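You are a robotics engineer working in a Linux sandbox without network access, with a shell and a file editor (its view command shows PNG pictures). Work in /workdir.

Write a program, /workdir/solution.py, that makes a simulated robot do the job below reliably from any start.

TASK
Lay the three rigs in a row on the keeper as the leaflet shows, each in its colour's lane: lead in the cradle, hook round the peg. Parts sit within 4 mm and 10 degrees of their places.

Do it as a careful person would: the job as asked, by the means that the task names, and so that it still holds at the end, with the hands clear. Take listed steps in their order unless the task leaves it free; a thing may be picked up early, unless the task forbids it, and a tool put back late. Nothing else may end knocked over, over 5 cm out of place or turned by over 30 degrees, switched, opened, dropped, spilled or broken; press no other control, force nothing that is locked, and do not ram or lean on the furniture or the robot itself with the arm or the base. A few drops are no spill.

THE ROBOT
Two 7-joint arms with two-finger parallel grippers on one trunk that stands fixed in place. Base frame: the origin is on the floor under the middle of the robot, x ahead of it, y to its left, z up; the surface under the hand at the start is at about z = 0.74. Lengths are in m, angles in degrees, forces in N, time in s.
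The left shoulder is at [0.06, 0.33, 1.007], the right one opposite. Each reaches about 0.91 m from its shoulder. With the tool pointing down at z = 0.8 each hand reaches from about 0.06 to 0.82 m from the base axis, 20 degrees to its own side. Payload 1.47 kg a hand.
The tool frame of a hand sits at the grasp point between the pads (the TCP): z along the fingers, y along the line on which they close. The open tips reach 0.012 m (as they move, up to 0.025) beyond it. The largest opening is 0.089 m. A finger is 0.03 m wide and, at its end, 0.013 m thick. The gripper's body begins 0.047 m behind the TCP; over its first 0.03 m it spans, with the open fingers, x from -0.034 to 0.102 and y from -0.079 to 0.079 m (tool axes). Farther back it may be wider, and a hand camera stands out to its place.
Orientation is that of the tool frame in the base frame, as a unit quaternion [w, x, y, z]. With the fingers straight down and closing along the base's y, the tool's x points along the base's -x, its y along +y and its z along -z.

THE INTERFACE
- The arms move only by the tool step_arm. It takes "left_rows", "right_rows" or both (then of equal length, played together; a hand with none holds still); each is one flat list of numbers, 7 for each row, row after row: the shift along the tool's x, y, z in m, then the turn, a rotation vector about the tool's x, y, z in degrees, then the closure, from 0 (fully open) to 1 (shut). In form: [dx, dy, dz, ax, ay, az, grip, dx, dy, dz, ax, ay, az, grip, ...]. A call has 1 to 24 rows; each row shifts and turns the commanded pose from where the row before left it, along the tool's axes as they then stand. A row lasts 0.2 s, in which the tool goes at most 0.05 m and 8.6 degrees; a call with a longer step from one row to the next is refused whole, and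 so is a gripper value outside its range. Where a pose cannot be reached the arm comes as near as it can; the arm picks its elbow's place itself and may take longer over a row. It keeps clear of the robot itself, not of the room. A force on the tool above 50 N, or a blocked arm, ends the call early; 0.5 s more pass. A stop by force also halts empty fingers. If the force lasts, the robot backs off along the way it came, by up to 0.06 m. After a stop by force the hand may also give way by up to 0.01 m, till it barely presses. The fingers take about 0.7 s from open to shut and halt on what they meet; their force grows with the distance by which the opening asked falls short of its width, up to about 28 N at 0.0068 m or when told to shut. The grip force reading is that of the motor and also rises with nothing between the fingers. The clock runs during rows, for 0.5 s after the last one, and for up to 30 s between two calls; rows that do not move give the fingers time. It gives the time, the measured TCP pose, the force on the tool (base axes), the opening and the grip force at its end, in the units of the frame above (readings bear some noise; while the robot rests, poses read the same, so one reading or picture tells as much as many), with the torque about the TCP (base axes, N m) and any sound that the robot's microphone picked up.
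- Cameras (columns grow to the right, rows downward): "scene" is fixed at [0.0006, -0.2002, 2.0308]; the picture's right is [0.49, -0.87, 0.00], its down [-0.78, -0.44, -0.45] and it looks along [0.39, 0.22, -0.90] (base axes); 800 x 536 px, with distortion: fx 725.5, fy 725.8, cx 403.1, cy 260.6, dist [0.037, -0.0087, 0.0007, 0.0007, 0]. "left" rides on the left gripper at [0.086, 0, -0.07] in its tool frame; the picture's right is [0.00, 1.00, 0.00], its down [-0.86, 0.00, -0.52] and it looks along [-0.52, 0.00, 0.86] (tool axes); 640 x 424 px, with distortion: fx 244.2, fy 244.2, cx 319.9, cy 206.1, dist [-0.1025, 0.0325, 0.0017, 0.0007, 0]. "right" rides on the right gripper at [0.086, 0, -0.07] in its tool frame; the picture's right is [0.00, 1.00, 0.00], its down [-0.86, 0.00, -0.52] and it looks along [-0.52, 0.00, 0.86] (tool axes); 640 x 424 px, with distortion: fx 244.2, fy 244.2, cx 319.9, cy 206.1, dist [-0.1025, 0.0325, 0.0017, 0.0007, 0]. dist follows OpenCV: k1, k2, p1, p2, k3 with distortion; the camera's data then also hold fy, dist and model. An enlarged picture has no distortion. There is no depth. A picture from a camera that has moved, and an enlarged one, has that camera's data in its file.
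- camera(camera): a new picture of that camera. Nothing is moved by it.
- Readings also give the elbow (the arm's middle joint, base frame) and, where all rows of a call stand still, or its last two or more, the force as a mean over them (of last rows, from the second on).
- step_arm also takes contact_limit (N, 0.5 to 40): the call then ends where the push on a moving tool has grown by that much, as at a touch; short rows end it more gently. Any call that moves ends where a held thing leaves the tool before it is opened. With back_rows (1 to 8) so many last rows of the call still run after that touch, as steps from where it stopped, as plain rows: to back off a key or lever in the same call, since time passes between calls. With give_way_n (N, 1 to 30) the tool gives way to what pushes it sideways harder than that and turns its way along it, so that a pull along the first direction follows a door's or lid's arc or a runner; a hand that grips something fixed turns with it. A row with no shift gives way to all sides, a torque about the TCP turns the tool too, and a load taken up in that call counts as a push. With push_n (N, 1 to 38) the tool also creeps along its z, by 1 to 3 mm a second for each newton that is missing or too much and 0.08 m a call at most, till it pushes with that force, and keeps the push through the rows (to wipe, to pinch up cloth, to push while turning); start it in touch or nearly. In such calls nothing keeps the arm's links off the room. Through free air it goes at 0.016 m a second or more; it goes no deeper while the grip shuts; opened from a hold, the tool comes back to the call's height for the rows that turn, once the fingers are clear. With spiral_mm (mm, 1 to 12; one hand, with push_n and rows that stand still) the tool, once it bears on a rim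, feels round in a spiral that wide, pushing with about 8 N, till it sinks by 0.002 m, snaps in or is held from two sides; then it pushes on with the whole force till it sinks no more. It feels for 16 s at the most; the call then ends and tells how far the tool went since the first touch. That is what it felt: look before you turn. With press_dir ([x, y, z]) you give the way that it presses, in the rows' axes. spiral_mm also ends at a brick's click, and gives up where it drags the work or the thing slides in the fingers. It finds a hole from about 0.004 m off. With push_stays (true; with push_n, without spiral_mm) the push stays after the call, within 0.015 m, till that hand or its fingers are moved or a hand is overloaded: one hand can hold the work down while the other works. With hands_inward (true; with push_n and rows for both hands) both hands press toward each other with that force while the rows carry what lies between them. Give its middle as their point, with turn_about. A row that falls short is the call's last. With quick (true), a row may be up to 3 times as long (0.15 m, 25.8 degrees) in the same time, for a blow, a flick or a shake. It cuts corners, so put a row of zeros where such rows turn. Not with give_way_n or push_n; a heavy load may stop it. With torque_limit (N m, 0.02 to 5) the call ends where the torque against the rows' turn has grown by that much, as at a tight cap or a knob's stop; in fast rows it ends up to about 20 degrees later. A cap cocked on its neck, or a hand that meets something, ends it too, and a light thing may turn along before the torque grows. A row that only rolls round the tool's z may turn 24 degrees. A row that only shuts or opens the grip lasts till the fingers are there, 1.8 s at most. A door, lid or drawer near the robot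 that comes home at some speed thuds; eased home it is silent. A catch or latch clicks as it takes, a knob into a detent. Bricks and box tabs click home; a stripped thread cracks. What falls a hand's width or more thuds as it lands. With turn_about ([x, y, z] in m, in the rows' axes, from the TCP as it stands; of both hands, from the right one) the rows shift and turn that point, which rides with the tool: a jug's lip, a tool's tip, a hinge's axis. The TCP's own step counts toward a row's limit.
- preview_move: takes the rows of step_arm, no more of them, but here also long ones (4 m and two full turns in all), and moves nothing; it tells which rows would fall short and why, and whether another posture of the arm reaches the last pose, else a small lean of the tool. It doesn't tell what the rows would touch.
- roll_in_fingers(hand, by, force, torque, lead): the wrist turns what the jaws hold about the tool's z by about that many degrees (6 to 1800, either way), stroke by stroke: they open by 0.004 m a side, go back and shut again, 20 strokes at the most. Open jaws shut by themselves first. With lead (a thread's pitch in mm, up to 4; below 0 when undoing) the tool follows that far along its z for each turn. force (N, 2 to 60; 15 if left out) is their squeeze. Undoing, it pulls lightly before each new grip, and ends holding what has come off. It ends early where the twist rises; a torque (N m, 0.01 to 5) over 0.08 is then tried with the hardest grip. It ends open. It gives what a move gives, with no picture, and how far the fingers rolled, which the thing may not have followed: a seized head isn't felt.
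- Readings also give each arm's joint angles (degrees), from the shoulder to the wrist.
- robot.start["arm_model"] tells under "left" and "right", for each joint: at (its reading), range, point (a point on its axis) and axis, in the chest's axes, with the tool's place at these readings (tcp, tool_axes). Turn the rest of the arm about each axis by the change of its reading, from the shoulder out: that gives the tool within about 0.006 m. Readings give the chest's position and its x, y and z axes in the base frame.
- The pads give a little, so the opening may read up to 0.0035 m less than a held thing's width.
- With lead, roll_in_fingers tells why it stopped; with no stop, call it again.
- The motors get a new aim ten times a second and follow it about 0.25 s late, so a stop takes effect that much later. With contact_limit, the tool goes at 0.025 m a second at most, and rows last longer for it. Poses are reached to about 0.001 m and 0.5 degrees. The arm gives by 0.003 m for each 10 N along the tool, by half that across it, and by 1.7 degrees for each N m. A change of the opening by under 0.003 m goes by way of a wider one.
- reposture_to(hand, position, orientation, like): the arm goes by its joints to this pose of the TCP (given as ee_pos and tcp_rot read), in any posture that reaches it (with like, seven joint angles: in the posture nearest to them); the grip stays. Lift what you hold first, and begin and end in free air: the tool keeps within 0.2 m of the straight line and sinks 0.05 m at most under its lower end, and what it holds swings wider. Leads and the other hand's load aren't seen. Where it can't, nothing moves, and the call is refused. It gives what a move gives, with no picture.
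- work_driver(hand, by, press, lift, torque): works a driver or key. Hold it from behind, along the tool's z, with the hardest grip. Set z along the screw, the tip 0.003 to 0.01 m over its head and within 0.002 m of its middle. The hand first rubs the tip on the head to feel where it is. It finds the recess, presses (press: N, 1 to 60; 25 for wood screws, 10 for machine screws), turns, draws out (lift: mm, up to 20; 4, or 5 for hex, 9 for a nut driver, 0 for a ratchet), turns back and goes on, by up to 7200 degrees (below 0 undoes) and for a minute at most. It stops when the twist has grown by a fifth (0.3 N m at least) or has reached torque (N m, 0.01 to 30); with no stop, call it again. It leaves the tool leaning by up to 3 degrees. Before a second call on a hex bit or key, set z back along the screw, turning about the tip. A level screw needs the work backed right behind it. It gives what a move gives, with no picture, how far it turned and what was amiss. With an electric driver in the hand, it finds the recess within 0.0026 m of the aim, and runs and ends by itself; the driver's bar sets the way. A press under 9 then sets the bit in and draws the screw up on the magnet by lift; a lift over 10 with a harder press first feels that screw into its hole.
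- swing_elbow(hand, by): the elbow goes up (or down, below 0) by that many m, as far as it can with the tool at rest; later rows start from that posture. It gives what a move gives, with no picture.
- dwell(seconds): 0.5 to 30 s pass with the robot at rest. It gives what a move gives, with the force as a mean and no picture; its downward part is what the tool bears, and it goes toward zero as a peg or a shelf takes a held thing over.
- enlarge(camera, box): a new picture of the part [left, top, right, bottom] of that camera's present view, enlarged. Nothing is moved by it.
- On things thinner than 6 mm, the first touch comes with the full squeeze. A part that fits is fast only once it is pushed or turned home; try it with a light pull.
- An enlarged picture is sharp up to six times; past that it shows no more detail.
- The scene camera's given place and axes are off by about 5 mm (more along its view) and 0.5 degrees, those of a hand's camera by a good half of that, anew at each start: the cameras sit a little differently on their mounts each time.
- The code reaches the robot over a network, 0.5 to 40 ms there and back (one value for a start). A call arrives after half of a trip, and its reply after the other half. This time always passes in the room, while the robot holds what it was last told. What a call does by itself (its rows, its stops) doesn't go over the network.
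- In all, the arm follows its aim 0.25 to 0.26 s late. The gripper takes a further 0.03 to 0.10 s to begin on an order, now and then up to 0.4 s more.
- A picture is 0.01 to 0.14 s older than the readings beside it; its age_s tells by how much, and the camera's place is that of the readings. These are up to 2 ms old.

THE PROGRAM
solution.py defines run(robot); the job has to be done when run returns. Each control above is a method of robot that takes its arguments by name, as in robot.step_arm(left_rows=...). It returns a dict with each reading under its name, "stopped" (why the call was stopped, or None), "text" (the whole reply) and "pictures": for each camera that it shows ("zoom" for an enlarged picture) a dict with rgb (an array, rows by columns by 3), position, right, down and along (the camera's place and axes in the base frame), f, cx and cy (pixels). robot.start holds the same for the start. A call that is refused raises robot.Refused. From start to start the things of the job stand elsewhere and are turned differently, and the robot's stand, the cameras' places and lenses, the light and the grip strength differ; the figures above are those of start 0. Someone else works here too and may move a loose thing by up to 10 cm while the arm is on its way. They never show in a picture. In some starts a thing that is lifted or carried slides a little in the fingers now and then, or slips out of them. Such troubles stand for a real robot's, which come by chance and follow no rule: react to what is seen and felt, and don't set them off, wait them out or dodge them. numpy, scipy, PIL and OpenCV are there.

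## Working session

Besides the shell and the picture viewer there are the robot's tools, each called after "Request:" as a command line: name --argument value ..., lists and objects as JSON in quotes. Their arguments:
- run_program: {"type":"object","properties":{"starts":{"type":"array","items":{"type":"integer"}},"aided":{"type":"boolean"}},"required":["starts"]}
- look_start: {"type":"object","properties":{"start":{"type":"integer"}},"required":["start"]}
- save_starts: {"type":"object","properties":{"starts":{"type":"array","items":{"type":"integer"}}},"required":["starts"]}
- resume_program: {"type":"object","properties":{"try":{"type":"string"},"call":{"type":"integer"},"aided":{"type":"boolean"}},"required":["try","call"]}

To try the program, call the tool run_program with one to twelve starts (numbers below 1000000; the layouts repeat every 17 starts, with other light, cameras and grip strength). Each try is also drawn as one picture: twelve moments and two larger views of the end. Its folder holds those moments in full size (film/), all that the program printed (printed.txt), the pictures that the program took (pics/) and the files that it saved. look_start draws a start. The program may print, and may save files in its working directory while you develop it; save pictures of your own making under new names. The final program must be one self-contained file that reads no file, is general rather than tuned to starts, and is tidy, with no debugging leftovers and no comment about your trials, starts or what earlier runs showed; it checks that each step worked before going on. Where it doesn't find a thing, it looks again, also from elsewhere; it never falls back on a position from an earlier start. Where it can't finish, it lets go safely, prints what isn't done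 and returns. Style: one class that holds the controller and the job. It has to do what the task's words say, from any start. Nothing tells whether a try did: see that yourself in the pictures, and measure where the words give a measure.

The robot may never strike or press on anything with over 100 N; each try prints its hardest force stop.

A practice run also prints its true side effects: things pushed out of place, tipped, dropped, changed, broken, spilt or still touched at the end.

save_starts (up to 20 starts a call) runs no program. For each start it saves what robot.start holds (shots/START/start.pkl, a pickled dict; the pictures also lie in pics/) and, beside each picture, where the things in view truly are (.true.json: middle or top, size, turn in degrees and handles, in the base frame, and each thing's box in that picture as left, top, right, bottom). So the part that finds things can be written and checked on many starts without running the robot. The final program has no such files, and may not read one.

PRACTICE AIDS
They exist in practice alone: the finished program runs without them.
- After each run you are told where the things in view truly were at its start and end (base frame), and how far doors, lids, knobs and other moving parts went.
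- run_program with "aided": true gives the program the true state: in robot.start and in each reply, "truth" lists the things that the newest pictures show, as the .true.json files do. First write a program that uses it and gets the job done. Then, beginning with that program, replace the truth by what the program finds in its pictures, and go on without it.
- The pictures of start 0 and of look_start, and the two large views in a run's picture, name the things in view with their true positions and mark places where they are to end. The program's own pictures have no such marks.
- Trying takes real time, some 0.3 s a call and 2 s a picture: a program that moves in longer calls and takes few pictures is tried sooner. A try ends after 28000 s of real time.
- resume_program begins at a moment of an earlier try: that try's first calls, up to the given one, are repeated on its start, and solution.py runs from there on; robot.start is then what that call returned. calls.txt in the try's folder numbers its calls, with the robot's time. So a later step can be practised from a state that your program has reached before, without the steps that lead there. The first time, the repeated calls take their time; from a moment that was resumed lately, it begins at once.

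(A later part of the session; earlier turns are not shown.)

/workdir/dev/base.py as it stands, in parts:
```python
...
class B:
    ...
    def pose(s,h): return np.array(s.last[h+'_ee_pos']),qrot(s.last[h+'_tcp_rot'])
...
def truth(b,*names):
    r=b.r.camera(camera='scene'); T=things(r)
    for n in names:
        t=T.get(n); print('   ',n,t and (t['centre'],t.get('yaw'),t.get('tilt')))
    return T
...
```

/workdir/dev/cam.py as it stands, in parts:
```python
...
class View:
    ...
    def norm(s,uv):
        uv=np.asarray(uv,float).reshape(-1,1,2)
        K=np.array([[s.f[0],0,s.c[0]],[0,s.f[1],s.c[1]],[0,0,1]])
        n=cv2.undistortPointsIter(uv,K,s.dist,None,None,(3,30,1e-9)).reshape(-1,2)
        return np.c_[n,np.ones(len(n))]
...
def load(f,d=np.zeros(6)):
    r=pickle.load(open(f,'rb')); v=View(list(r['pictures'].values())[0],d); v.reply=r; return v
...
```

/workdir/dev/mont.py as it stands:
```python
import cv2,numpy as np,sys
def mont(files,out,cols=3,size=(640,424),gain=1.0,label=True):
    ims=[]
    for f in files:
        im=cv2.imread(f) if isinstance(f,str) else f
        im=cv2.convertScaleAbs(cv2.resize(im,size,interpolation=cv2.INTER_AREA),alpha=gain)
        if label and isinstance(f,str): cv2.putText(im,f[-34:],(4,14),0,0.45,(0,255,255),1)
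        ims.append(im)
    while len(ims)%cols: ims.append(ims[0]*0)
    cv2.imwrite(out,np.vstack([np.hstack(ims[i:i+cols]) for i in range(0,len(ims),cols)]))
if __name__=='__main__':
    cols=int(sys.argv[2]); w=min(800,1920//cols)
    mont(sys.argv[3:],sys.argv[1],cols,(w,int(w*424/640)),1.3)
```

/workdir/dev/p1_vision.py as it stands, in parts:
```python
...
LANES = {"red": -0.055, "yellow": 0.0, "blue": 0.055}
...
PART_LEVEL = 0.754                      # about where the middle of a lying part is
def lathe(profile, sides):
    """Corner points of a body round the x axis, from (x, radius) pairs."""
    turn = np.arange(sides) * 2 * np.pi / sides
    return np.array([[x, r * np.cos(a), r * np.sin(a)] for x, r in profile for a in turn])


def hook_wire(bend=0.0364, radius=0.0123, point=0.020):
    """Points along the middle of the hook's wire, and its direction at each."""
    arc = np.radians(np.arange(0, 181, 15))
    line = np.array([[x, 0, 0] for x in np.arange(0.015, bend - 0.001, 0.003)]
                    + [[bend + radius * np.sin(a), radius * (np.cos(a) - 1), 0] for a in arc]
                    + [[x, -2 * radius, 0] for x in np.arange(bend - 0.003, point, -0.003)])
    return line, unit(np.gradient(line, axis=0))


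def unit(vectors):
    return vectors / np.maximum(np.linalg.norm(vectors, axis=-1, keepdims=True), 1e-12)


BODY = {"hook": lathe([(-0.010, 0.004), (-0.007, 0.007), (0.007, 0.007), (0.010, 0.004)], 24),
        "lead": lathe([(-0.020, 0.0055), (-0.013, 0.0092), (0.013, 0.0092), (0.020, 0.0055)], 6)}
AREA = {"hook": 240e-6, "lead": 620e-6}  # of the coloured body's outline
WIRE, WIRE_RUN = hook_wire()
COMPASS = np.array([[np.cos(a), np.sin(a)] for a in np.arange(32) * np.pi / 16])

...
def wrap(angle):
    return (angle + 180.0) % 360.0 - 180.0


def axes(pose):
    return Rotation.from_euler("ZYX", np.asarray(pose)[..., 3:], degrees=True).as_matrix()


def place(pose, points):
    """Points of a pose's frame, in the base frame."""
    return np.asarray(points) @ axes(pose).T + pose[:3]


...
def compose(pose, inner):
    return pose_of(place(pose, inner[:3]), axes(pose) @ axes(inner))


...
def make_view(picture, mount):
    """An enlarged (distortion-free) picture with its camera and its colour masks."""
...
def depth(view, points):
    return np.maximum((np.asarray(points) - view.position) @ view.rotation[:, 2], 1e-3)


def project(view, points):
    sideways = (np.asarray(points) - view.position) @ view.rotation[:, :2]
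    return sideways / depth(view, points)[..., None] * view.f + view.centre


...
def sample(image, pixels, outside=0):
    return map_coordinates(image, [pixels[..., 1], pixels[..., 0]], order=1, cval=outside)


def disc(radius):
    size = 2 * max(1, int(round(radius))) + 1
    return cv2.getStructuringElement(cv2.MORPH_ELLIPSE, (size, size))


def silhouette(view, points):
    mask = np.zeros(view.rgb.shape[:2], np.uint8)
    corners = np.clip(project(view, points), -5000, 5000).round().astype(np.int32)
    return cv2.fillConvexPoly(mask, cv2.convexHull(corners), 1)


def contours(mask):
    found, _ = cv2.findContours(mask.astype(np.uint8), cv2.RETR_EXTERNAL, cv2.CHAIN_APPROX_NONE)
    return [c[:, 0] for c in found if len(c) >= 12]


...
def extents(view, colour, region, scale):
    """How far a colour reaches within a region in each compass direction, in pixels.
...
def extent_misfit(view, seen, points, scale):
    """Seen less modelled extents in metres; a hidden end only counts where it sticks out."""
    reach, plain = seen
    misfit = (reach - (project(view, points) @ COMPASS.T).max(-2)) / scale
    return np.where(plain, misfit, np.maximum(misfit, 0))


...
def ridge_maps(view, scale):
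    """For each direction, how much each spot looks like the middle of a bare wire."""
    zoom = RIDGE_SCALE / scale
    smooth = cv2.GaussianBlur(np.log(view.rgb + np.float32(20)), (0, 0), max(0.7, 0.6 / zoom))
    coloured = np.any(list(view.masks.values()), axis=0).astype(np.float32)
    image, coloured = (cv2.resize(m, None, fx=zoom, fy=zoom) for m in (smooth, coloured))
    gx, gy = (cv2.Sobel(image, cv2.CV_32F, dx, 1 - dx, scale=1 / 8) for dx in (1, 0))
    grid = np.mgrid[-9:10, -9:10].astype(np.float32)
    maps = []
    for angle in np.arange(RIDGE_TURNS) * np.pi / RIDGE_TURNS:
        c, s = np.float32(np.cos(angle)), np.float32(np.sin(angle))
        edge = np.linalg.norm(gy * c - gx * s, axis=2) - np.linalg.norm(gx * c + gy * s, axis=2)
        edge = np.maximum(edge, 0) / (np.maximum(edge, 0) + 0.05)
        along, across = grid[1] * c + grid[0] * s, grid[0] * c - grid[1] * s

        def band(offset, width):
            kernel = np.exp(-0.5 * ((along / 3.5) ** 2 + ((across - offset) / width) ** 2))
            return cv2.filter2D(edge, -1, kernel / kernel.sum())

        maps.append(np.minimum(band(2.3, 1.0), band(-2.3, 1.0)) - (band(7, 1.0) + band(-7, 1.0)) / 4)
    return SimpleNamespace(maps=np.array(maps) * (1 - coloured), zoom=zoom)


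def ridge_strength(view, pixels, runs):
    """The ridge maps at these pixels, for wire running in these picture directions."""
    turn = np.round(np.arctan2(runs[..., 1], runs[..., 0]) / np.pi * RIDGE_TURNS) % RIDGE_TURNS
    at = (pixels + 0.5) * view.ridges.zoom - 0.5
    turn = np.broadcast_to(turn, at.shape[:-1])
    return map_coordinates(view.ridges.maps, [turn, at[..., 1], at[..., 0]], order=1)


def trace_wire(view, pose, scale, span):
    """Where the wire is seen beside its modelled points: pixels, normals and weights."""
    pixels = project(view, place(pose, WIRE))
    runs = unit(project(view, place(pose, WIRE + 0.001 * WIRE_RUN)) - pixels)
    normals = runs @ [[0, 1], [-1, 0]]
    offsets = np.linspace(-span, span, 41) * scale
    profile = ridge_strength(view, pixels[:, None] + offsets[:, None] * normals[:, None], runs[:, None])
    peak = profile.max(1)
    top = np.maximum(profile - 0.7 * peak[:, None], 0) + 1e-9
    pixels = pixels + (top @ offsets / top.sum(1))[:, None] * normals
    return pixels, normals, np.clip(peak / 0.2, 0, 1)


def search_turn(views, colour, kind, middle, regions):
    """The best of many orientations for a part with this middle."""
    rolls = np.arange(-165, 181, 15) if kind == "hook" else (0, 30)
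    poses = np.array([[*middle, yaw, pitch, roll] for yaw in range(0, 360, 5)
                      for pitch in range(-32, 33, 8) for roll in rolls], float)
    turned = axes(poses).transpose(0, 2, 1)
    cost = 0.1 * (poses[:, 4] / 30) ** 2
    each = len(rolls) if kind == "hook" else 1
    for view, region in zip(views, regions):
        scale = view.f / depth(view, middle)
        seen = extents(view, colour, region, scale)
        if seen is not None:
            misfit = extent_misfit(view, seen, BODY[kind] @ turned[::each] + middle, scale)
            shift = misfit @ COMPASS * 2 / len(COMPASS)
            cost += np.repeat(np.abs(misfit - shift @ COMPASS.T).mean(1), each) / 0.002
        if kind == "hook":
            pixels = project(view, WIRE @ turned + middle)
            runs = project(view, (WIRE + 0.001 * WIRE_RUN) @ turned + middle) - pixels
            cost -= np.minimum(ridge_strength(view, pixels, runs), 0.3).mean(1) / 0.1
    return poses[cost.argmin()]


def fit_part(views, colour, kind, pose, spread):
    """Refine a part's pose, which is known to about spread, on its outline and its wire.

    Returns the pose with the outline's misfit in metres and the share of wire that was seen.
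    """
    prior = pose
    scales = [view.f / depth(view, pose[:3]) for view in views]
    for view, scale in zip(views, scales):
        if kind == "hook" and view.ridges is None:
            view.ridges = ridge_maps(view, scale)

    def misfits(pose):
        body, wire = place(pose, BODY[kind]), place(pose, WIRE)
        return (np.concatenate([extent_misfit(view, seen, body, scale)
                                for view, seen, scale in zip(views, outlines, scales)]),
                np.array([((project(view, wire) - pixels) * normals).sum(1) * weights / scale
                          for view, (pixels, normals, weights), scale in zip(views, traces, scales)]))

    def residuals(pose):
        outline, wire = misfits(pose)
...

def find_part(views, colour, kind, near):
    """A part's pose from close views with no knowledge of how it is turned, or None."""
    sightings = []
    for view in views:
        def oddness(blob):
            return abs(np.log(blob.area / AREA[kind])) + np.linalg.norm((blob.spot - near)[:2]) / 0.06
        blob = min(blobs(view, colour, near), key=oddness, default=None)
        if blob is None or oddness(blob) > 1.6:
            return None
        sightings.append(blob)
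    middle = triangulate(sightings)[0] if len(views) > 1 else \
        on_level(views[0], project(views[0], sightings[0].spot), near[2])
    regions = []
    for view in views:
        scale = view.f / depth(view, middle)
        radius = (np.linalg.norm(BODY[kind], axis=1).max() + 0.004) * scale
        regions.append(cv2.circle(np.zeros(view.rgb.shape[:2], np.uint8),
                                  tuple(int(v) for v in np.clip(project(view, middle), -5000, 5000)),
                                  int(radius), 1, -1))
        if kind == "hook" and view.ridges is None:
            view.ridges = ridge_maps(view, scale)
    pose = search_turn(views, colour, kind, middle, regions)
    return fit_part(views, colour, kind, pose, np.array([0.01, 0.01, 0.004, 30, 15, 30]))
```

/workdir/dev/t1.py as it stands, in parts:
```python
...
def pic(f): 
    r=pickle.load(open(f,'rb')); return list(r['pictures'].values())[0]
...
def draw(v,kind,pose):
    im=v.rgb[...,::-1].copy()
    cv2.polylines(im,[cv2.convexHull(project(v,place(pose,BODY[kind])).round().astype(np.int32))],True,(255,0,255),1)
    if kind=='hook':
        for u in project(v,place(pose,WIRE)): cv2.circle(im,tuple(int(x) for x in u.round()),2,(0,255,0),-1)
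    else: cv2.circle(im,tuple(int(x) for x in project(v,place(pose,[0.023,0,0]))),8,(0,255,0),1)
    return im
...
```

```bash
cd /workdir; cat > dev/t2.py <<'E'
from t1 import *
from mont import mont
import os
M=pickle.load(open('/tmp/M.pkl','rb')); ims=[]
kind=sys.argv[1]; out=[]
for s in range(17):
    T=pickle.load(open(f'data/s{s}/truth.pkl','rb')); line=f'{s:2d}'
    for c in LANES:
        t=T[c+(' beaded hook' if kind=='hook' else ' lead weight')]
        ce=np.array(t['centre']); a=np.radians(t['yaw'])
        right=np.linalg.norm(ce[:2]-[.06,-.33])<.66
        near=ce+(0.0165*np.array([np.cos(a),np.sin(a),0])-0.0093*np.array([-np.sin(a),np.cos(a),0])+[0,0,.002] if kind=='hook' else 0)
        V=[make_view(pic(f'data/s{s}/{c}_{kind}{i}.pkl'),M[s] if right else np.zeros(6)) for i in range(2)]
        t0=time.time(); f=find_part(V,c,kind,np.r_[near[:2]+0.005,PART_LEVEL]); dt=time.time()-t0
        if f is None: line+=' | none'; ims+=[v.rgb[...,::-1] for v in V]; continue
        R=axes(f.pose); tilt=np.degrees(np.arccos(R[2,2]))
        dy=wrap(f.pose[3]-t['yaw']-180); dy=dy if kind=='hook' else wrap(2*dy)/2
        line+=f" | {'R' if right else 'L'} d{((f.pose[:3]-near)*1000).round(0).astype(int)} dy{dy:.0f} p{f.pose[4]:.0f} r{f.pose[5]:.0f} t{tilt:.0f}/{t['tilt']} m{f.misfit*1000:.2f} w{f.wire:.2f}"
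        ims+=[draw(v,kind,f.pose) for v in V]; out.append((s,c,f))
    print(line,round(dt,1))
pickle.dump(ims,open(f'/tmp/ims_{kind}.pkl','wb'))
E
python3 dev/t2.py hook
```

```text
 0 | R d[ 3 -2  0] dy0 p7 r16 t18/13 m0.66 w0.79 | L d[-4 -3 -2] dy3 p23 r-9 t25/13 m0.43 w0.57 | R d[ 4 -3  1] dy1 p8 r16 t18/13 m0.64 w0.71 3.8
 1 | L d[-3  1 -3] dy1 p2 r16 t16/14 m1.42 w0.60 | R d[  1  13 -10] dy1 p9 r-100 t100/105 m0.56 w0.61 | R d[-3  0  0] dy-1 p4 r18 t18/14 m0.54 w0.47 3.9
 2 | R d[  2   1 -13] dy-0 p25 r-30 t38/18 m3.46 w0.77 | R d[ -5  -1 -11] dy-11 p-33 r114 t110/14 m2.71 w0.31 | L d[ 4  0 -4] dy-1 p3 r17 t17/13 m0.53 w0.79 4.0
 3 | L d[ 5 -1 -6] dy-3 p7 r79 t79/54 m0.42 w0.57 | R d[ 3  2 -5] dy-1 p0 r18 t18/13 m0.59 w0.72 | R d[ 5  0 -4] dy-1 p4 r17 t18/13 m0.64 w0.58 4.5
 4 | R d[-3  1 -5] dy0 p2 r-1 t2/9 m0.52 w0.79 | R d[ 8 -6  8] dy18 p26 r46 t52/5 m0.54 w0.80 | R d[2 3 3] dy-1 p-0 r19 t19/14 m0.40 w0.58 4.3
 5 | R d[ 2 -3  2] dy-1 p8 r17 t19/13 m0.57 w0.75 | R d[-4 -1  1] dy-3 p4 r19 t19/13 m0.64 w0.73 | R d[-1 -6  5] dy-5 p15 r19 t24/13 m0.68 w0.40 4.4
 6 | R d[-51 -14   0] dy-109 p6 r23 t23/14 m0.46 w0.52 | R d[1 2 2] dy-6 p-20 r113 t111/0 m0.36 w0.55 | R d[ 3 -2  0] dy-1 p7 r12 t14/11 m0.58 w0.73 4.0
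 7 | L d[1 1 1] dy-2 p-0 r20 t20/13 m0.50 w0.52 | R d[ 3 -2  2] dy-1 p7 r21 t22/13 m0.47 w0.57 | R d[-4  3  2] dy1 p8 r16 t18/13 m0.56 w0.78 4.7
 8 | R d[ 4 -3 -3] dy-1 p6 r16 t17/13 m0.66 w0.72 | L d[ 3 -3  4] dy-2 p7 r23 t24/13 m0.53 w0.40 | R d[ 0 -4 -1] dy-2 p5 r17 t18/13 m0.60 w0.48 4.1
 9 | L d[ 3 -3  3] dy2 p9 r6 t11/13 m0.50 w0.56 | R d[0 2 4] dy2 p9 r17 t19/13 m0.65 w0.64 | L d[0 3 2] dy1 p15 r13 t20/13 m0.78 w0.70 4.0
10 | R d[-3  3  1] dy1 p7 r17 t18/13 m0.53 w0.72 | R d[ 0  0 -3] dy-1 p-7 r18 t19/14 m0.59 w0.72 | L d[ 2 -1 -8] dy-1 p-12 r0 t12/9 m0.40 w0.64 4.2
11 | L d[ 3 -1 -7] dy-2 p14 r-54 t55/49 m0.33 w0.75 | R d[ -4 -10   9] dy-165 p-39 r-103 t100/34 m0.75 w1.00 | R d[ 3 -3 -2] dy-0 p8 r14 t17/13 m0.70 w0.82 4.3
12 | R d[ 4  0 -1] dy-0 p0 r40 t40/38 m0.63 w0.69 | R d[-1 -5 -4] dy1 p7 r-103 t103/13 m0.68 w0.33 | R d[-2  4 -3] dy-1 p5 r34 t35/13 m0.59 w0.70 4.2
13 | L d[-2  4  6] dy-1 p21 r-25 t32/0 m0.57 w0.44 | R d[-2 -1 -6] dy-1 p6 r0 t6/1 m0.58 w0.48 | R d[-2  5 -4] dy0 p8 r21 t22/13 m0.35 w0.52 3.8
14 | L d[ -2   0 -10] dy-1 p-5 r13 t14/13 m0.40 w1.00 | R d[-4 -2  0] dy-2 p3 r19 t19/13 m0.50 w0.55 | L d[-1  4  2] dy-3 p-14 r-8 t16/13 m1.52 w0.36 3.9
15 | L d[ 5  1 -2] dy2 p11 r12 t16/9 m1.56 w0.57 | R d[-2 -3 -1] dy3 p12 r3 t12/13 m0.66 w0.60 | L d[1 4 3] dy-1 p-12 r48 t49/38 m1.63 w0.63 3.6
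16 | R d[ 3 -1  0] dy1 p7 r12 t14/11 m0.74 w0.78 | R d[ 2 -3 -4] dy-1 p-2 r31 t31/15 m0.60 w0.57 | R d[ 2 -4  4] dy7 p28 r9 t29/13 m0.47 w0.75 3.8
```

```bash
cd /workdir; cat > dev/show.py <<'E'
import sys,pickle; sys.path.insert(0,'dev')
from mont import mont
ims=pickle.load(open(f'/tmp/ims_{sys.argv[1]}.pkl','rb'))
sel=[]
for a in sys.argv[2:]:
    i=int(a[:-1])*6+'ryb'.index(a[-1])*2; sel+=ims[i:i+2]
mont(sel,'/tmp/m.png',4,(480,318),1.2)
E
python3 dev/show.py hook 0r 0y 1y 3r 6y 11y 12y 13r
```

```text
(no output)
```

View /tmp/m.png

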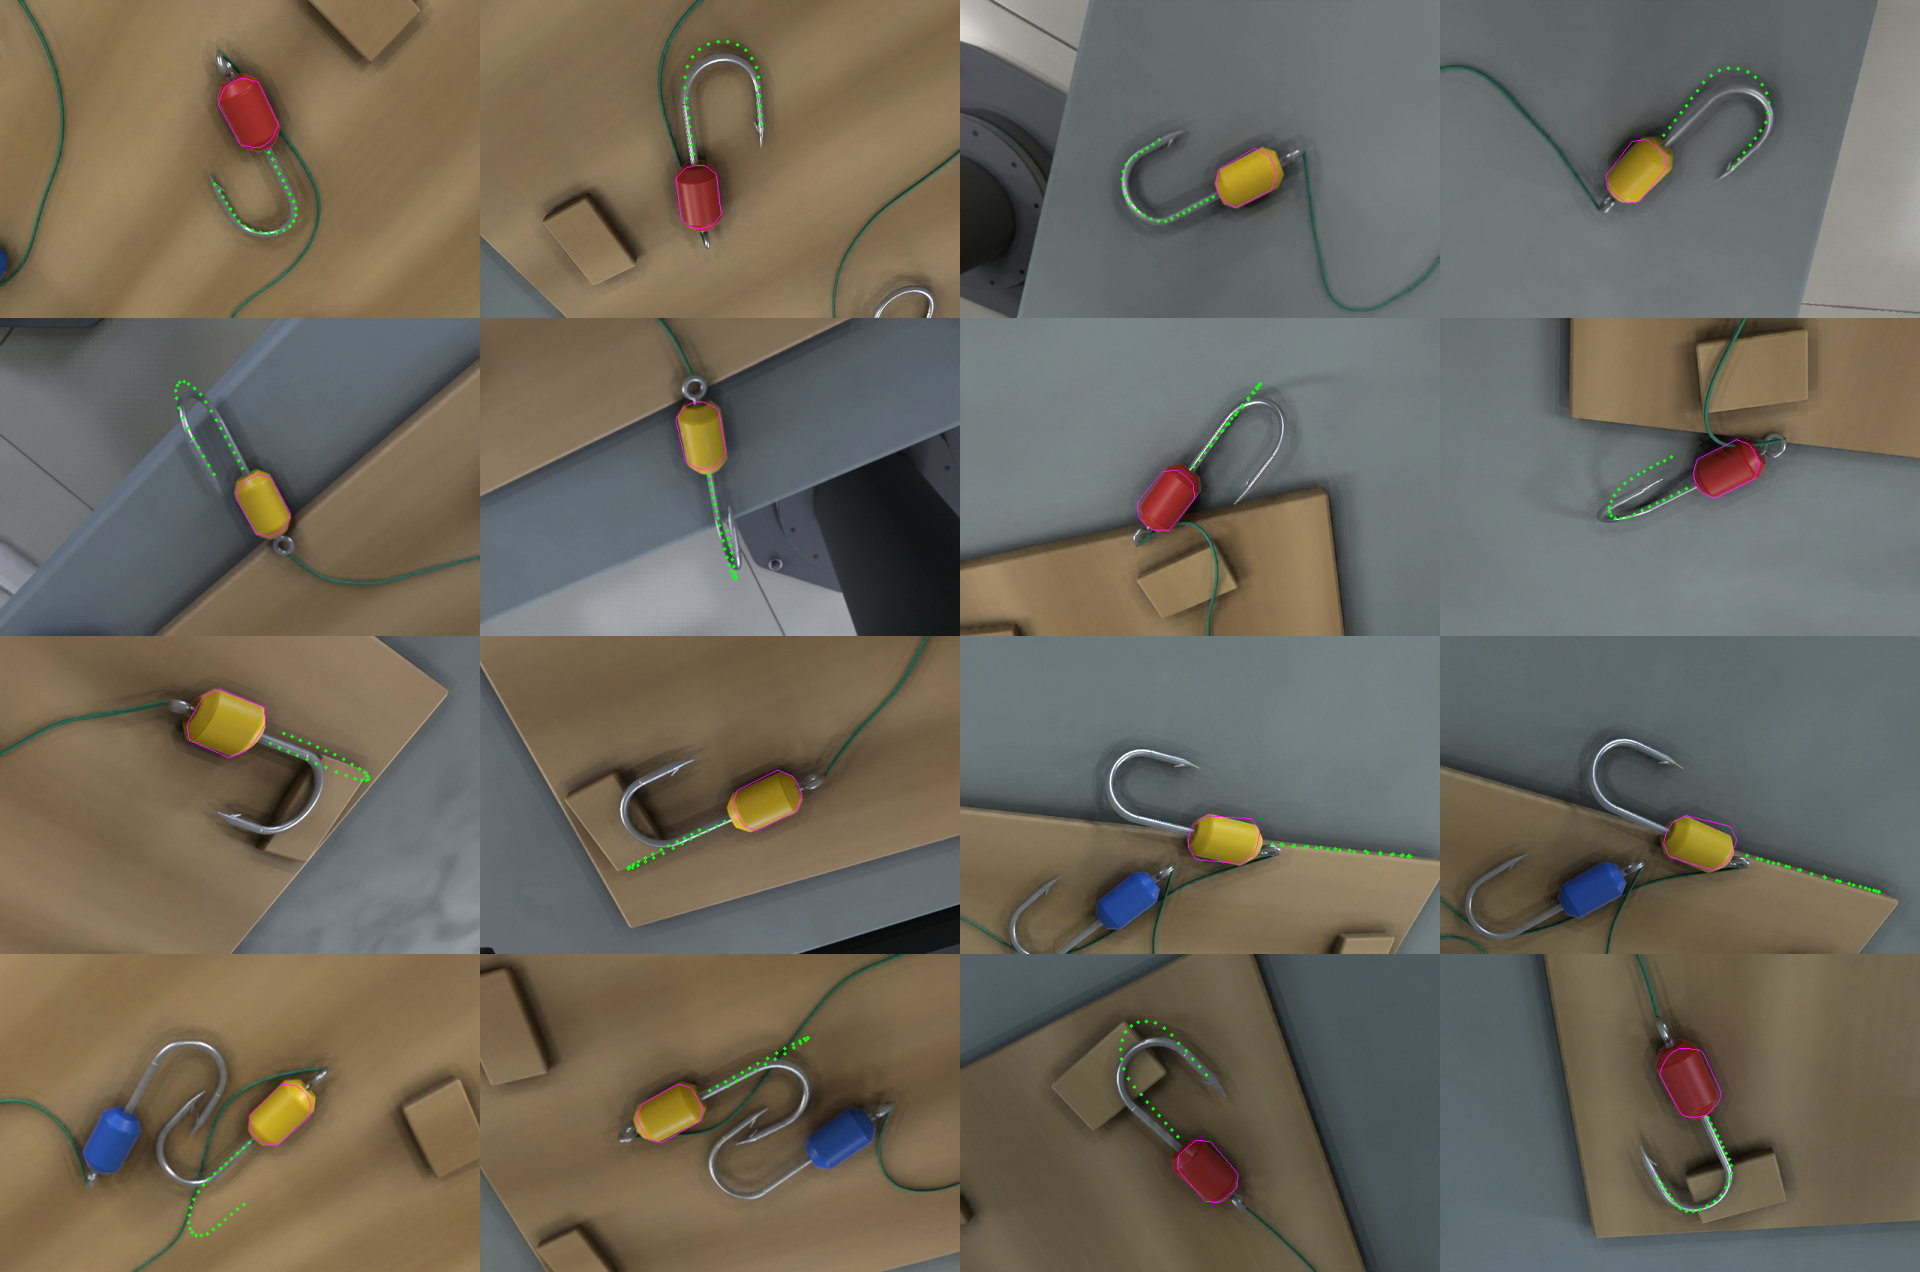

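```bash
cd /workdir; cat > dev/t3.py <<'E'
from t1 import *
import p1_vision as P
M=pickle.load(open('/tmp/M.pkl','rb'))
P.WIRE,P.WIRE_RUN=hook_wire(0.0335,0.0123,0.020)
cases=[]
for s,c in [(0,'red'),(0,'blue'),(1,'blue'),(3,'yellow'),(5,'red'),(5,'yellow'),(7,'yellow'),(7,'blue'),(8,'red'),(8,'blue'),(9,'yellow'),(10,'red'),(14,'yellow'),(13,'blue')]:
    T=pickle.load(open(f'data/s{s}/truth.pkl','rb')); t=T[c+' beaded hook']; ce=np.array(t['centre']); a=np.radians(t['yaw'])
    near=ce+0.0135*np.array([np.cos(a),np.sin(a),0])-0.0093*np.array([-np.sin(a),np.cos(a),0]); near[2]=(0.749 if ce[2]>0.75 else 0.740)+0.007
    for i in range(2):
        v=make_view(pic(f'data/s{s}/{c}_hook{i}.pkl'),M[s])
        f=find_part([v],c,'hook',near)
        b=f.pose.copy(); b[3:]=[t['yaw']+180,0,13]
        f=fit_part([v],c,'hook',b,np.array([.01,.01,.0005,5,1,1]))
        sc=v.f/depth(v,f.pose[:3])
        o=extents(v,c,cv2.dilate(silhouette(v,place(f.pose,BODY['hook'])),disc(.003*sc)),sc); tr=P.trace_wire(v,f.pose,sc,0.0025)
        cases.append((v,f.pose,sc,o,tr,near))
def res(x):
    L,l,r0,r1,bend,rad,pitch,roll=x[:8]; body=lathe([(-L,r0),(-l,r1),(l,r1),(L,r0)],24)
    W,_=hook_wire(0.0335,0.0123,0.020); W=W.copy(); 
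    n0=int((W[:,1]==0).sum())-1; arc=np.radians(np.arange(0,181,15)); W[n0:n0+13]=np.c_[bend+rad*np.sin(arc),rad*(np.cos(arc)-1),0*arc]; W[n0+13:,1]=-2*rad
    out=[]
    for k,(v,p,sc,o,tr,near) in enumerate(cases):
        q=p.copy(); q[:2]+=x[8+3*k:10+3*k]; q[2]=near[2]; q[3]+=x[10+3*k]*1000; q[4:]=pitch*1000,roll*1000
        out+=[extent_misfit(v,o,place(q,body),sc)*1000,((project(v,place(q,W))-tr[0])*tr[1]).sum(1)*tr[2]/sc*1000]
    return np.concatenate(out)
x=np.r_[.01,.007,.004,.007,.0335,.0123,0,.013,np.zeros(3*len(cases))]
r=least_squares(res,x,loss='soft_l1',f_scale=0.2,x_scale=.001); print(r.x[:8]*1000,np.median(np.abs(r.fun)))
# lead
cases=[]
for s in range(17):
  T=pickle.load(open(f'data/s{s}/truth.pkl','rb'))
  for c in LANES:
    t=T[c+' lead weight']; ce=np.array(t['centre'])
    if t['tilt']!=0 or np.linalg.norm(ce[:2]-[.06,-.33])>.66 or s in(2,4) or len(cases)>36: continue
    for i in range(2):
        v=make_view(pic(f'data/s{s}/{c}_lead{i}.pkl'),M[s]); b=np.r_[ce,t['yaw']+180,0,0]
        f=fit_part([v],c,'lead',b,np.array([.01,.01,.0005,5,1,1])); sc=v.f/depth(v,ce)
        if f.misfit<.001: cases.append((v,f.pose,sc,extents(v,c,cv2.dilate(silhouette(v,place(f.pose,BODY['lead'])),disc(.003*sc)),sc),ce))
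def res(x):
    L,l0,l1,r0,r1,r2=x[:6]; body=lathe([(-L,r0),(-l0,r1),(l1,r1),(L,r2)],6); out=[]
    for k,(v,p,sc,o,ce) in enumerate(cases):
        q=p.copy(); q[:2]+=x[6+3*k:8+3*k]; q[2]=ce[2]; q[3]+=x[8+3*k]*1000; q[4:]=0
        out+=[extent_misfit(v,o,place(q,body),sc)*1000]
    return np.concatenate(out)
r=least_squares(res,np.r_[.02,.013,.013,.0055,.0092,.0055,np.zeros(3*len(cases))],loss='soft_l1',f_scale=0.2,x_scale=.001); print(len(cases),r.x[:6]*1000,np.median(np.abs(r.fun)))
E
python3 dev/t3.py
python3 - <<'E'
import cv2,numpy as np,sys
sys.path.insert(0,'dev')
from t1 import *
p=pic('runs/004_start4/leaf00.pkl'); v=make_view(p,np.zeros(6))
src=[];dst=[]
for c,l in LANES.items():
    cs=max(contours(v.masks[c]),key=lambda c:np.ptp(c[:,0])); 
    for sx in(-1,1):
        for sy in(-1,1):
            q=cs[(cs@np.array([sy,sx])).argmax()]+0.5*np.array([sy,sx]); src.append(q); dst.append([(sy*.0798+.17)*5000,(l+sx*.0077+.1)*5000])
H,_=cv2.findHomography(np.array(src,float),np.array(dst)); im=cv2.warpPerspective(cv2.convertScaleAbs(p['rgb'][...,::-1],alpha=1.8),H,(1700,1000),flags=cv2.INTER_CUBIC)
for y in np.arange(-160,170,10): cv2.line(im,(int((y+170)*5),330),(int((y+170)*5),370),(0,255,0),1); cv2.putText(im,str(y),(int((y+170)*5)-14,325),0,.4,(0,0,255),1)
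for y in (-120,102,136): cv2.line(im,(int((y+170)*5),380),(int((y+170)*5),900),(0,255,0),1)
for x in (0,11.5): cv2.line(im,(0,int((x+100)*5)),(1700,int((x+100)*5)),(0,255,0),1)
cv2.imwrite('/tmp/m.png',im[290:920])
E
```

```text
[11.3656  8.0465  4.0381  6.7614 31.7103 12.0452 -0.8782 16.6215] 0.14948114567770845
38 [19.6584 13.9721 13.8245  6.0621  9.0586  6.0096] 0.1714441051920175
```

View /tmp/m.png

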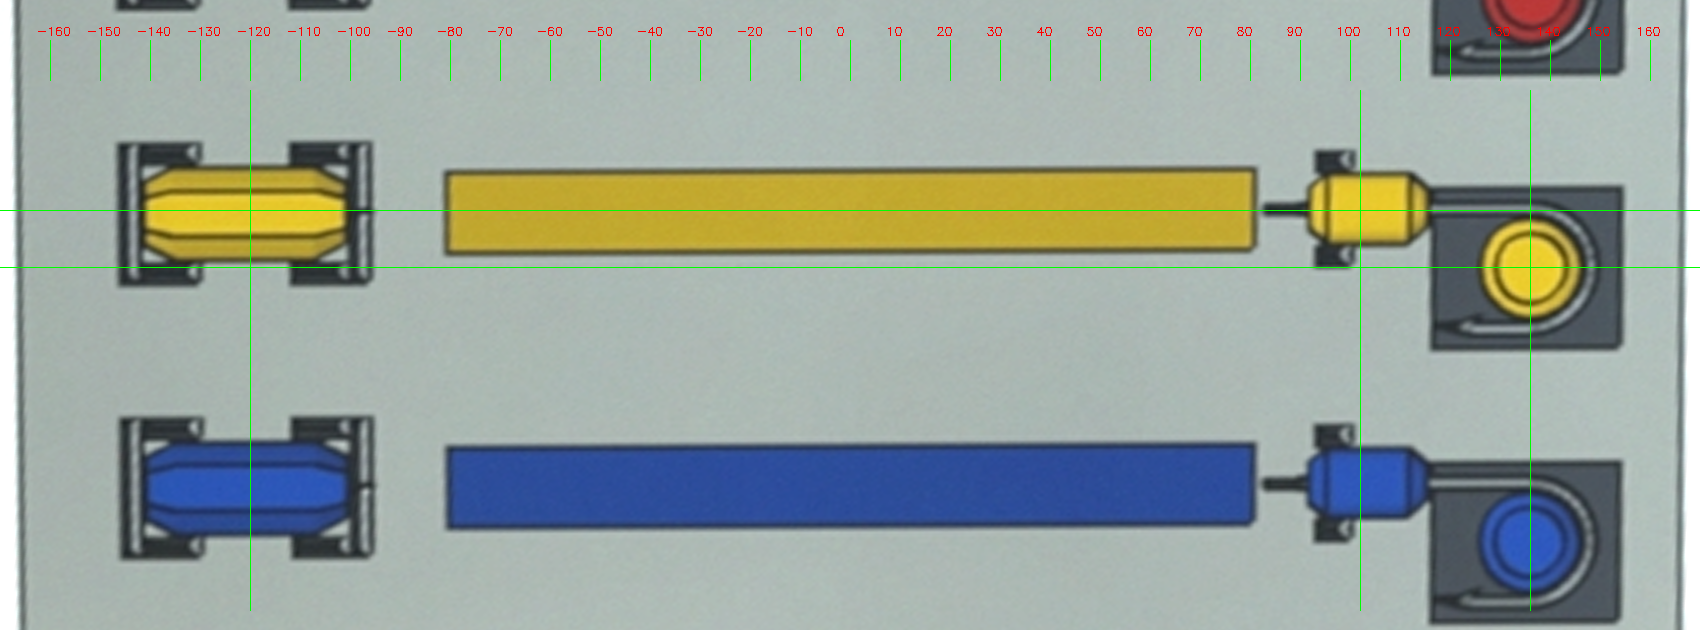

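```bash
cd /workdir; python3 - <<'E'
import re
s=open('dev/p1_vision.py').read()
s=s.replace("def hook_wire(bend=0.0364, radius=0.0123, point=0.020):","def hook_wire(bend=0.032, radius=0.012, point=0.019):")
s=s.replace("np.arange(0.015, bend - 0.001, 0.003)","np.arange(0.017, bend - 0.001, 0.003)")
s=s.replace("[(-0.010, 0.004), (-0.007, 0.007), (0.007, 0.007), (0.010, 0.004)]","[(-0.0116, 0.004), (-0.008, 0.0069), (0.008, 0.0069), (0.0116, 0.004)]")
s=s.replace("[(-0.020, 0.0055), (-0.013, 0.0092), (0.013, 0.0092), (0.020, 0.0055)]","[(-0.0198, 0.006), (-0.014, 0.0091), (0.014, 0.0091), (0.0198, 0.006)]")
s=s.replace('"hook": 240e-6','"hook": 290e-6')
s=s.replace("""            cost -= np.minimum(ridge_strength(view, pixels, runs), 0.3).mean(1) / 0.1
""","""            # Wire that is foreshortened, or that hides the other leg, is worth less.
            worth = np.linalg.norm(runs, axis=2) / (0.001 * scale)
            legs = pixels[:, -1] - pixels[:, 0]
            apart = np.abs((legs @ [[0, 1], [-1, 0]] * unit(runs[:, 0])).sum(1)) / scale
            worth *= np.clip(0.4 + apart / 0.015, 0, 1)[:, None]
            cost -= (worth * (np.minimum(ridge_strength(view, pixels, runs), 0.2) - 0.03)).mean(1) / 0.05
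""")
open('dev/p1_vision.py','w').write(s)
s=open('dev/t2.py').read().replace('0.0165*','0.0122*').replace('0.0093*','0.009*')
open('dev/t2.py','w').write(s)
E
python3 dev/t2.py hook;python3 dev/t2.py lead | cut -c1-150 | head -8
```

```text
 0 | R d[0 0 0] dy1 p-0 r15 t15/13 m0.17 w1.00 | L d[-1  1 -4] dy0 p-3 r17 t18/13 m0.68 w0.68 | R d[0 0 1] dy1 p-0 r15 t15/13 m0.26 w1.00 4.2
 1 | L d[ 2 -1 -3] dy2 p6 r14 t15/14 m1.80 w0.67 | R d[  5  12 -10] dy-0 p12 r-104 t104/105 m0.24 w0.75 | R d[ 1  1 -1] dy-0 p-0 r16 t16/14 m0.27 w1.00 4.5
 2 | R d[  1   5 -12] dy-8 p30 r-32 t43/18 m3.22 w0.42 | R d[ -2  -2 -14] dy-5 p12 r-19 t22/14 m2.98 w0.54 | L d[-1  0 -4] dy-1 p3 r14 t14/13 m1.30 w0.61 4.5
 3 | L d[ 2 -3 -7] dy-0 p6 r21 t22/54 m0.64 w0.43 | R d[ 0  0 -6] dy-0 p-1 r14 t14/13 m0.38 w0.82 | R d[ 1  0 -5] dy-1 p0 r15 t15/13 m0.34 w1.00 3.9
 4 | R d[ 0 -1 -4] dy-1 p-10 r11 t15/9 m0.30 w1.00 | R d[ 1  2 -4] dy1 p-4 r2 t4/5 m0.27 w1.00 | R d[ 1 -1  2] dy-0 p-1 r14 t14/14 m0.64 w0.77 4.4
 5 | R d[-1  0  1] dy-1 p-0 r16 t16/13 m0.13 w1.00 | R d[ 0 -1  0] dy-1 p-1 r17 t17/13 m0.27 w0.95 | R d[-1 -1  0] dy1 p-5 r17 t18/13 m0.44 w1.00 3.7
 6 | R d[-48 -11  -1] dy-111 p-2 r17 t17/14 m0.24 w0.77 | R d[ 1 -1  1] dy1 p4 r-6 t7/0 m0.36 w1.00 | R d[0 0 0] dy-1 p-1 r13 t13/11 m0.36 w1.00 3.9
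 7 | L d[-1 -1  0] dy-0 p-1 r9 t9/13 m0.48 w0.77 | R d[0 1 1] dy-0 p-1 r18 t18/13 m0.18 w0.91 | R d[-1  0  1] dy-0 p-0 r15 t15/13 m0.17 w1.00 3.8
 8 | R d[ 0 -1 -3] dy-1 p-1 r16 t16/13 m0.46 w1.00 | L d[0 1 3] dy-1 p-2 r24 t24/13 m0.77 w0.55 | R d[ 1 -1 -2] dy-1 p-0 r14 t14/13 m0.32 w1.00 4.0
 9 | L d[0 0 2] dy1 p2 r13 t13/13 m0.75 w0.59 | R d[-1 -1  1] dy0 p-1 r17 t17/13 m0.16 w1.00 | L d[ 0 -1  3] dy-1 p10 r14 t18/13 m0.97 w0.45 4.0
10 | R d[-1  0  0] dy1 p0 r13 t13/13 m0.20 w0.98 | R d[-1  1 -1] dy0 p0 r15 t15/14 m0.20 w1.00 | L d[ 1  1 -6] dy-0 p-8 r0 t8/9 m0.40 w0.77 4.0
11 | L d[-1 -2 -8] dy-2 p11 r-52 t53/49 m0.54 w0.83 | R d[-1 -1 -1] dy2 p23 r-27 t35/34 m0.44 w0.95 | R d[ 0  0 -3] dy0 p-0 r13 t13/13 m0.18 w1.00 3.9
12 | R d[ 0 -2 -1] dy0 p-1 r38 t38/38 m0.16 w0.88 | R d[-1  0 -5] dy-0 p-0 r14 t14/13 m0.28 w1.00 | R d[-1  0 -4] dy-1 p-1 r14 t14/13 m0.29 w1.00 4.2
13 | L d[ 0 -1  6] dy1 p5 r-11 t12/0 m0.86 w0.36 | R d[ 1  0 -7] dy-0 p-0 r1 t1/1 m0.28 w0.99 | R d[ 0  1 -5] dy-0 p-1 r14 t14/13 m0.28 w1.00 3.5
14 | L d[-3  0 -5] dy-1 p4 r11 t11/13 m0.19 w1.00 | R d[ 0 -1 -1] dy-1 p-1 r16 t16/13 m0.43 w1.00 | L d[0 1 1] dy3 p2 r3 t3/13 m2.17 w0.45 4.2
15 | L d[ 2  1 -3] dy1 p6 r15 t16/9 m2.06 w0.63 | R d[-1  0 -2] dy-1 p-1 r15 t15/13 m0.21 w1.00 | L d[0 2 0] dy6 p5 r21 t21/38 m1.81 w0.66 4.1
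16 | R d[0 1 0] dy0 p-1 r13 t13/11 m0.40 w1.00 | R d[ 0  1 -5] dy-0 p-1 r-17 t17/15 m0.25 w1.00 | R d[0 1 1] dy-0 p-1 r16 t16/13 m0.32 w1.00 4.1
 0 | L d[-4  2 -5] dy0 p-1 r3 t3/0 m0.64 w1.00 | L d[ 2  1 -4] dy-0 p-1 r-4 t4/0 m0.63 w1.00 | R d[2 2 0] dy2 p0 r-3 t3/0 m0.23 w1.00 0.1
 1 | L d[ 1 -3 -3] dy1 p-0 r2 t2/0 m2.57 w1.00 | L d[ 0  1 -3] dy-2 p-8 r44 t45/4 m1.50 w1.00 | R d[-2 -2 -2] dy-0 p1 r25 t25/0 m0.29 w1.00 0.1
 2 | R d[ -6   1 -18] dy-11 p11 r41 t42/0 m1.73 w1.00 | R d[  1   1 -19] dy-9 p-15 r20 t25/0 m2.02 w1.00 | R d[ -2   4 -17] dy11 p-5 r-3 t6/60 m2.15 w
 3 | L d[ 2 -1 -3] dy0 p-0 r0 t1/60 m0.77 w1.00 | R d[ 3  0 -6] dy-0 p-0 r23 t23/0 m0.33 w1.00 | R d[ 1  2 -5] dy0 p3 r1 t3/3 m0.15 w1.00 0.1
 4 | R d[ 4  0 -3] dy-0 p0 r34 t34/0 m0.52 w1.00 | none | R d[-1 -3  1] dy-0 p1 r1 t2/4 m0.58 w1.00 0.1
 5 | R d[-3 -1  0] dy-1 p-1 r0 t1/0 m0.20 w1.00 | R d[-2 -3 -2] dy-0 p-1 r16 t16/0 m0.40 w1.00 | R d[-2  1  1] dy-0 p3 r19 t19/8 m0.41 w1.00 0.2
 6 | L d[3 0 0] dy1 p0 r3 t3/0 m0.43 w1.00 | R d[1 1 1] dy-1 p-1 r2 t2/1 m0.23 w1.00 | R d[ 1 -2  1] dy-1 p1 r2 t2/0 m0.20 w1.00 0.1
 7 | L d[ 2 -2 -1] dy-0 p0 r25 t25/0 m0.34 w1.00 | R d[-2 -1  2] dy-0 p-0 r1 t1/0 m0.19 w1.00 | R d[-3  0  1] dy0 p0 r1 t1/0 m0.13 w1.00 0.1
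```

```bash
cd /workdir; python3 - <<'E'
s=open('dev/p1_vision.py').read()
a=s.index("def search_turn"); b=s.index("def fit_part")
s=s[:a]+'''def search_turn(views, colour, kind, middle):
    """The best of many orientations for a part with this middle."""
    poses = np.array([[*middle, yaw, pitch, 0] for yaw in range(0, 360, 4)
                      for pitch in range(-32, 33, 8)], float)
    cost = 0.1 * (poses[:, 4] / 30) ** 2
    for view in views:
        scale = view.f / depth(view, middle)
        around = np.linalg.norm(BODY[kind], axis=1).max() + 0.004
        ball = middle + around * COMPASS @ view.rotation[:, :2].T
        seen = extents(view, colour, silhouette(view, ball), scale)
        if seen is not None:
            misfit = extent_misfit(view, seen, BODY[kind] @ axes(poses).transpose(0, 2, 1) + middle, scale)
            shift = misfit @ COMPASS * 2 / len(COMPASS)
            cost += np.abs(misfit - shift @ COMPASS.T).mean(1) / 0.002
    if kind == "lead":
        return poses[cost.argmin()]
    likely, rolls = np.argsort(cost)[:300], np.arange(-165, 181, 15)
    poses, cost = np.repeat(poses[likely], len(rolls), 0), np.repeat(cost[likely], len(rolls))
    poses[:, 5] = np.tile(rolls, len(likely))
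    turned = axes(poses).transpose(0, 2, 1)
    for view in views:
        scale = view.f / depth(view, middle)
        pixels = project(view, WIRE @ turned + middle)
        runs = project(view, (WIRE + 0.001 * WIRE_RUN) @ turned + middle) - pixels
        # Wire that is foreshortened, or that hides the other leg, is worth less.
        apart = np.abs(((pixels[:, -1] - pixels[:, 0]) @ QUARTER_TURN * unit(runs[:, 0])).sum(1)) / scale
        worth = np.linalg.norm(runs, axis=2) / (0.001 * scale) * np.clip(0.4 + apart / 0.015, 0, 1)[:, None]
        cost -= (worth * (np.minimum(ridge_strength(view, pixels, runs, scale), 0.2) - 0.03)).mean(1) / 0.05
    return poses[cost.argmin()]


'''+s[b:]
s=s.replace('''def ridge_strength(view, pixels, runs):
    """The ridge maps at these pixels, for wire running in these picture directions."""
''','''def ridge_strength(view, pixels, runs, scale):
    """The ridge maps at these pixels, for wire running in these picture directions."""
    if view.ridges is None:
        view.ridges = ridge_maps(view, scale)
''')
s=s.replace("normals = runs @ [[0, 1], [-1, 0]]","normals = runs @ QUARTER_TURN")
s=s.replace("    profile = ridge_strength(view, pixels[:, None] + offsets[:, None] * normals[:, None], runs[:, None])","    across = pixels[:, None] + offsets[:, None] * normals[:, None]\n    profile = ridge_strength(view, across, runs[:, None], scale)")
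s=s.replace("COMPASS = np.array","QUARTER_TURN = np.array([[0, 1], [-1, 0]])\nCOMPASS = np.array")
s=s.replace('''    for view, scale in zip(views, scales):
        if kind == "hook" and view.ridges is None:
            view.ridges = ridge_maps(view, scale)

    def misfits(pose):''','''
    def misfits(pose):''')
a=s.index("    regions = []\n")
s=s[:a]+'''    pose = search_turn(views, colour, kind, middle)
    fit = fit_part(views, colour, kind, pose, np.array([0.01, 0.01, 0.003, 30, 15, 30]))
    if kind == "lead":
        other_way = compose(fit.pose, np.array([0, 0, 0, 180.0, 0, 0]))
        fit.eye = sum(eye_likeness(view, fit.pose) - eye_likeness(view, other_way) for view in views)
        if fit.eye < 0:
            fit.pose, fit.eye = other_way, -fit.eye
    return fit
'''
s=s.replace("def find_part(",'''def eye_likeness(view, pose):
    """How much the front of this lead pose shows a metal eye with the braid at it."""
    scale = view.f / depth(view, pose[:3])
    grey = cv2.GaussianBlur(np.log(view.rgb.mean(2, dtype=np.float32) + 20), (0, 0), 0.0002 * scale)
    edges = np.hypot(*np.gradient(grey)) * 0.001 * scale
    coloured = np.any([view.masks[colour] for colour in LANES], axis=0).astype(np.uint8)
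    edges *= cv2.dilate(coloured, disc(0.0007 * scale)) == 0
    patch = np.concatenate([COMPASS * r for r in np.linspace(0.15, 1, 8)])
    eye = project(view, place(pose, [0.0232, 0, 0]))
    metal = sample(np.minimum(edges, 0.6), eye + patch * 0.0025 * scale).mean()
    braid = sample(view.masks["braid"].astype(np.float32), eye + patch * 0.007 * scale).mean()
    return metal + min(braid, 0.05)


def find_part(''')
# cheaper ridge maps
s=s.replace('''        edge = np.linalg.norm(gy * c - gx * s, axis=2) - np.linalg.norm(gx * c + gy * s, axis=2)
        edge = np.maximum(edge, 0) / (np.maximum(edge, 0) + 0.05)
''','''        crosswise = np.maximum(xx * s * s - 2 * xy * c * s + yy * c * c, 0)
        edge = np.maximum(np.sqrt(crosswise) - np.sqrt(np.maximum(xx + yy - crosswise, 0)), 0)
        edge /= edge + 0.05
''').replace("    grid = np.mgrid[-9:10","    xx, xy, yy = (gx * gx).sum(2), (gx * gy).sum(2), (gy * gy).sum(2)\n    grid = np.mgrid[-9:10")
open('dev/p1_vision.py','w').write(s)
s=open('dev/t2.py').read().replace("; dy=dy if kind=='hook' else wrap(2*dy)/2","").replace("w{f.wire:.2f}","w{getattr(f,'eye',f.wire):.2f}")
s=s.replace("""line+=f" | {'R' if right else 'L'} d{((f.pose[:3]-near)*1000).round(0).astype(int)} dy""","""line+=f" | {'R' if right else 'L'} dy""")
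open('dev/t2.py','w').write(s)
E
python3 dev/t2.py lead; python3 dev/t2.py hook | head -4;  python3 -m cProfile -s cumtime dev/t2.py hook | grep -E "p1_vision" | head -12
```

```text
 0 | L dy0 p1 r-3 t3/0 m0.64 w0.40 | L dy-0 p1 r4 t4/0 m0.63 w0.53 | R dy2 p0 r-3 t3/0 m0.23 w0.53 0.2
 1 | L dy1 p0 r-2 t2/0 m2.57 w0.09 | L dy-2 p8 r-44 t44/4 m1.50 w0.16 | R dy0 p0 r0 t1/0 m0.31 w0.74 0.2
 2 | R dy-14 p-10 r-38 t39/0 m1.42 w0.09 | R dy-7 p9 r-14 t16/0 m2.13 w0.27 | R dy11 p6 r3 t7/60 m2.20 w0.04 0.3
 3 | L dy0 p-0 r0 t1/60 m0.77 w0.42 | R dy-1 p-0 r-0 t1/0 m0.31 w0.54 | R dy0 p-3 r-1 t3/3 m0.15 w0.20 0.2
 4 | R dy-1 p-1 r-1 t1/0 m0.46 w0.51 | none | R dy-0 p2 r0 t2/4 m0.58 w0.65 0.3
 5 | R dy-1 p1 r-0 t1/0 m0.20 w0.47 | R dy0 p1 r4 t4/0 m0.35 w0.60 | R dy-0 p-3 r-19 t19/8 m0.41 w0.14 0.3
 6 | L dy1 p-0 r-3 t3/0 m0.43 w0.49 | R dy-1 p-1 r2 t2/1 m0.23 w0.53 | R dy-1 p-1 r-2 t2/0 m0.20 w0.62 0.2
 7 | L dy-0 p-0 r2 t2/0 m0.33 w0.42 | R dy-0 p-0 r1 t1/0 m0.19 w0.63 | R dy0 p0 r1 t1/0 m0.13 w0.60 0.2
 8 | R dy-1 p0 r-1 t1/0 m0.40 w0.33 | L dy1 p-3 r0 t3/0 m0.70 w0.54 | R dy-0 p0 r-2 t2/0 m0.45 w0.43 0.2
 9 | R dy-0 p1 r1 t1/0 m0.17 w0.48 | R dy0 p-1 r-1 t2/0 m0.12 w0.47 | L dy-2 p-3 r-12 t13/0 m0.70 w0.63 0.2
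10 | R dy0 p-0 r1 t1/0 m0.13 w0.47 | R dy-0 p1 r-3 t3/0 m0.25 w0.53 | L dy0 p1 r4 t4/0 m0.55 w0.37 0.2
11 | R dy0 p-0 r0 t0/0 m0.15 w0.28 | R dy-0 p-1 r1 t1/0 m0.25 w0.25 | R dy1 p-0 r-2 t2/0 m0.10 w0.36 0.2
12 | R dy-1 p0 r1 t1/0 m0.13 w0.41 | R dy-1 p1 r-0 t1/0 m0.37 w0.56 | R dy-0 p0 r-4 t4/0 m0.25 w0.47 0.2
13 | L dy-1 p-5 r-5 t7/3 m0.71 w0.38 | R dy-1 p-0 r-2 t2/0 m0.37 w0.33 | R dy-1 p0 r-5 t5/6 m0.51 w0.31 0.2
14 | L dy-0 p1 r-1 t2/0 m0.23 w0.09 | R dy1 p0 r3 t3/0 m0.36 w0.42 | R dy-0 p-1 r1 t2/0 m0.22 w0.29 0.2
15 | L dy-1 p1 r-8 t8/0 m1.64 w0.27 | R dy0 p-3 r4 t5/2 m0.37 w0.63 | R dy-0 p-0 r-3 t3/120 m0.29 w0.56 0.3
16 | R dy1 p0 r3 t3/0 m0.25 w0.57 | R dy-0 p-17 r6 t18/20 m0.29 w0.43 | R dy-3 p-29 r7 t30/0 m0.48 w0.10 0.2
 0 | R dy1 p-0 r15 t15/13 m0.17 w1.00 | L dy0 p-3 r17 t18/13 m0.68 w0.68 | R dy1 p-0 r15 t15/13 m0.26 w1.00 3.8
 1 | L dy2 p6 r14 t15/14 m1.86 w0.71 | R dy-0 p12 r-104 t104/105 m0.24 w0.79 | R dy-0 p-0 r16 t16/14 m0.27 w1.00 3.5
 2 | R dy-5 p20 r-20 t28/18 m3.43 w0.48 | R dy-5 p12 r-19 t22/14 m2.98 w0.50 | L dy-1 p3 r14 t14/13 m1.30 w0.61 3.5
 3 | L dy-1 p10 r-58 t58/54 m0.77 w0.91 | R dy-0 p-1 r14 t14/13 m0.38 w0.82 | R dy-1 p0 r15 t15/13 m0.34 w1.00 3.7
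       51    0.003    0.000  182.238    3.573 p1_vision.py:401(find_part)
       51    1.492    0.029  174.653    3.425 p1_vision.py:321(search_turn)
      408    0.526    0.001  167.635    0.411 p1_vision.py:297(ridge_strength)
      102    2.165    0.021  164.780    1.615 p1_vision.py:272(ridge_maps)
     4896    0.380    0.000  161.280    0.033 p1_vision.py:289(band)
       51    0.017    0.000    7.177    0.141 p1_vision.py:352(fit_part)
    32258    2.048    0.000    3.185    0.000 p1_vision.py:112(project)
     7631    0.073    0.000    2.846    0.000 p1_vision.py:367(residuals)
    15466    1.066    0.000    2.640    0.000 p1_vision.py:261(extent_misfit)
     7682    0.225    0.000    2.482    0.000 p1_vision.py:360(misfits)
    16690    1.545    0.000    1.690    0.000 p1_vision.py:56(axes)
      408    0.115    0.000    1.658    0.004 p1_vision.py:247(extents)
```

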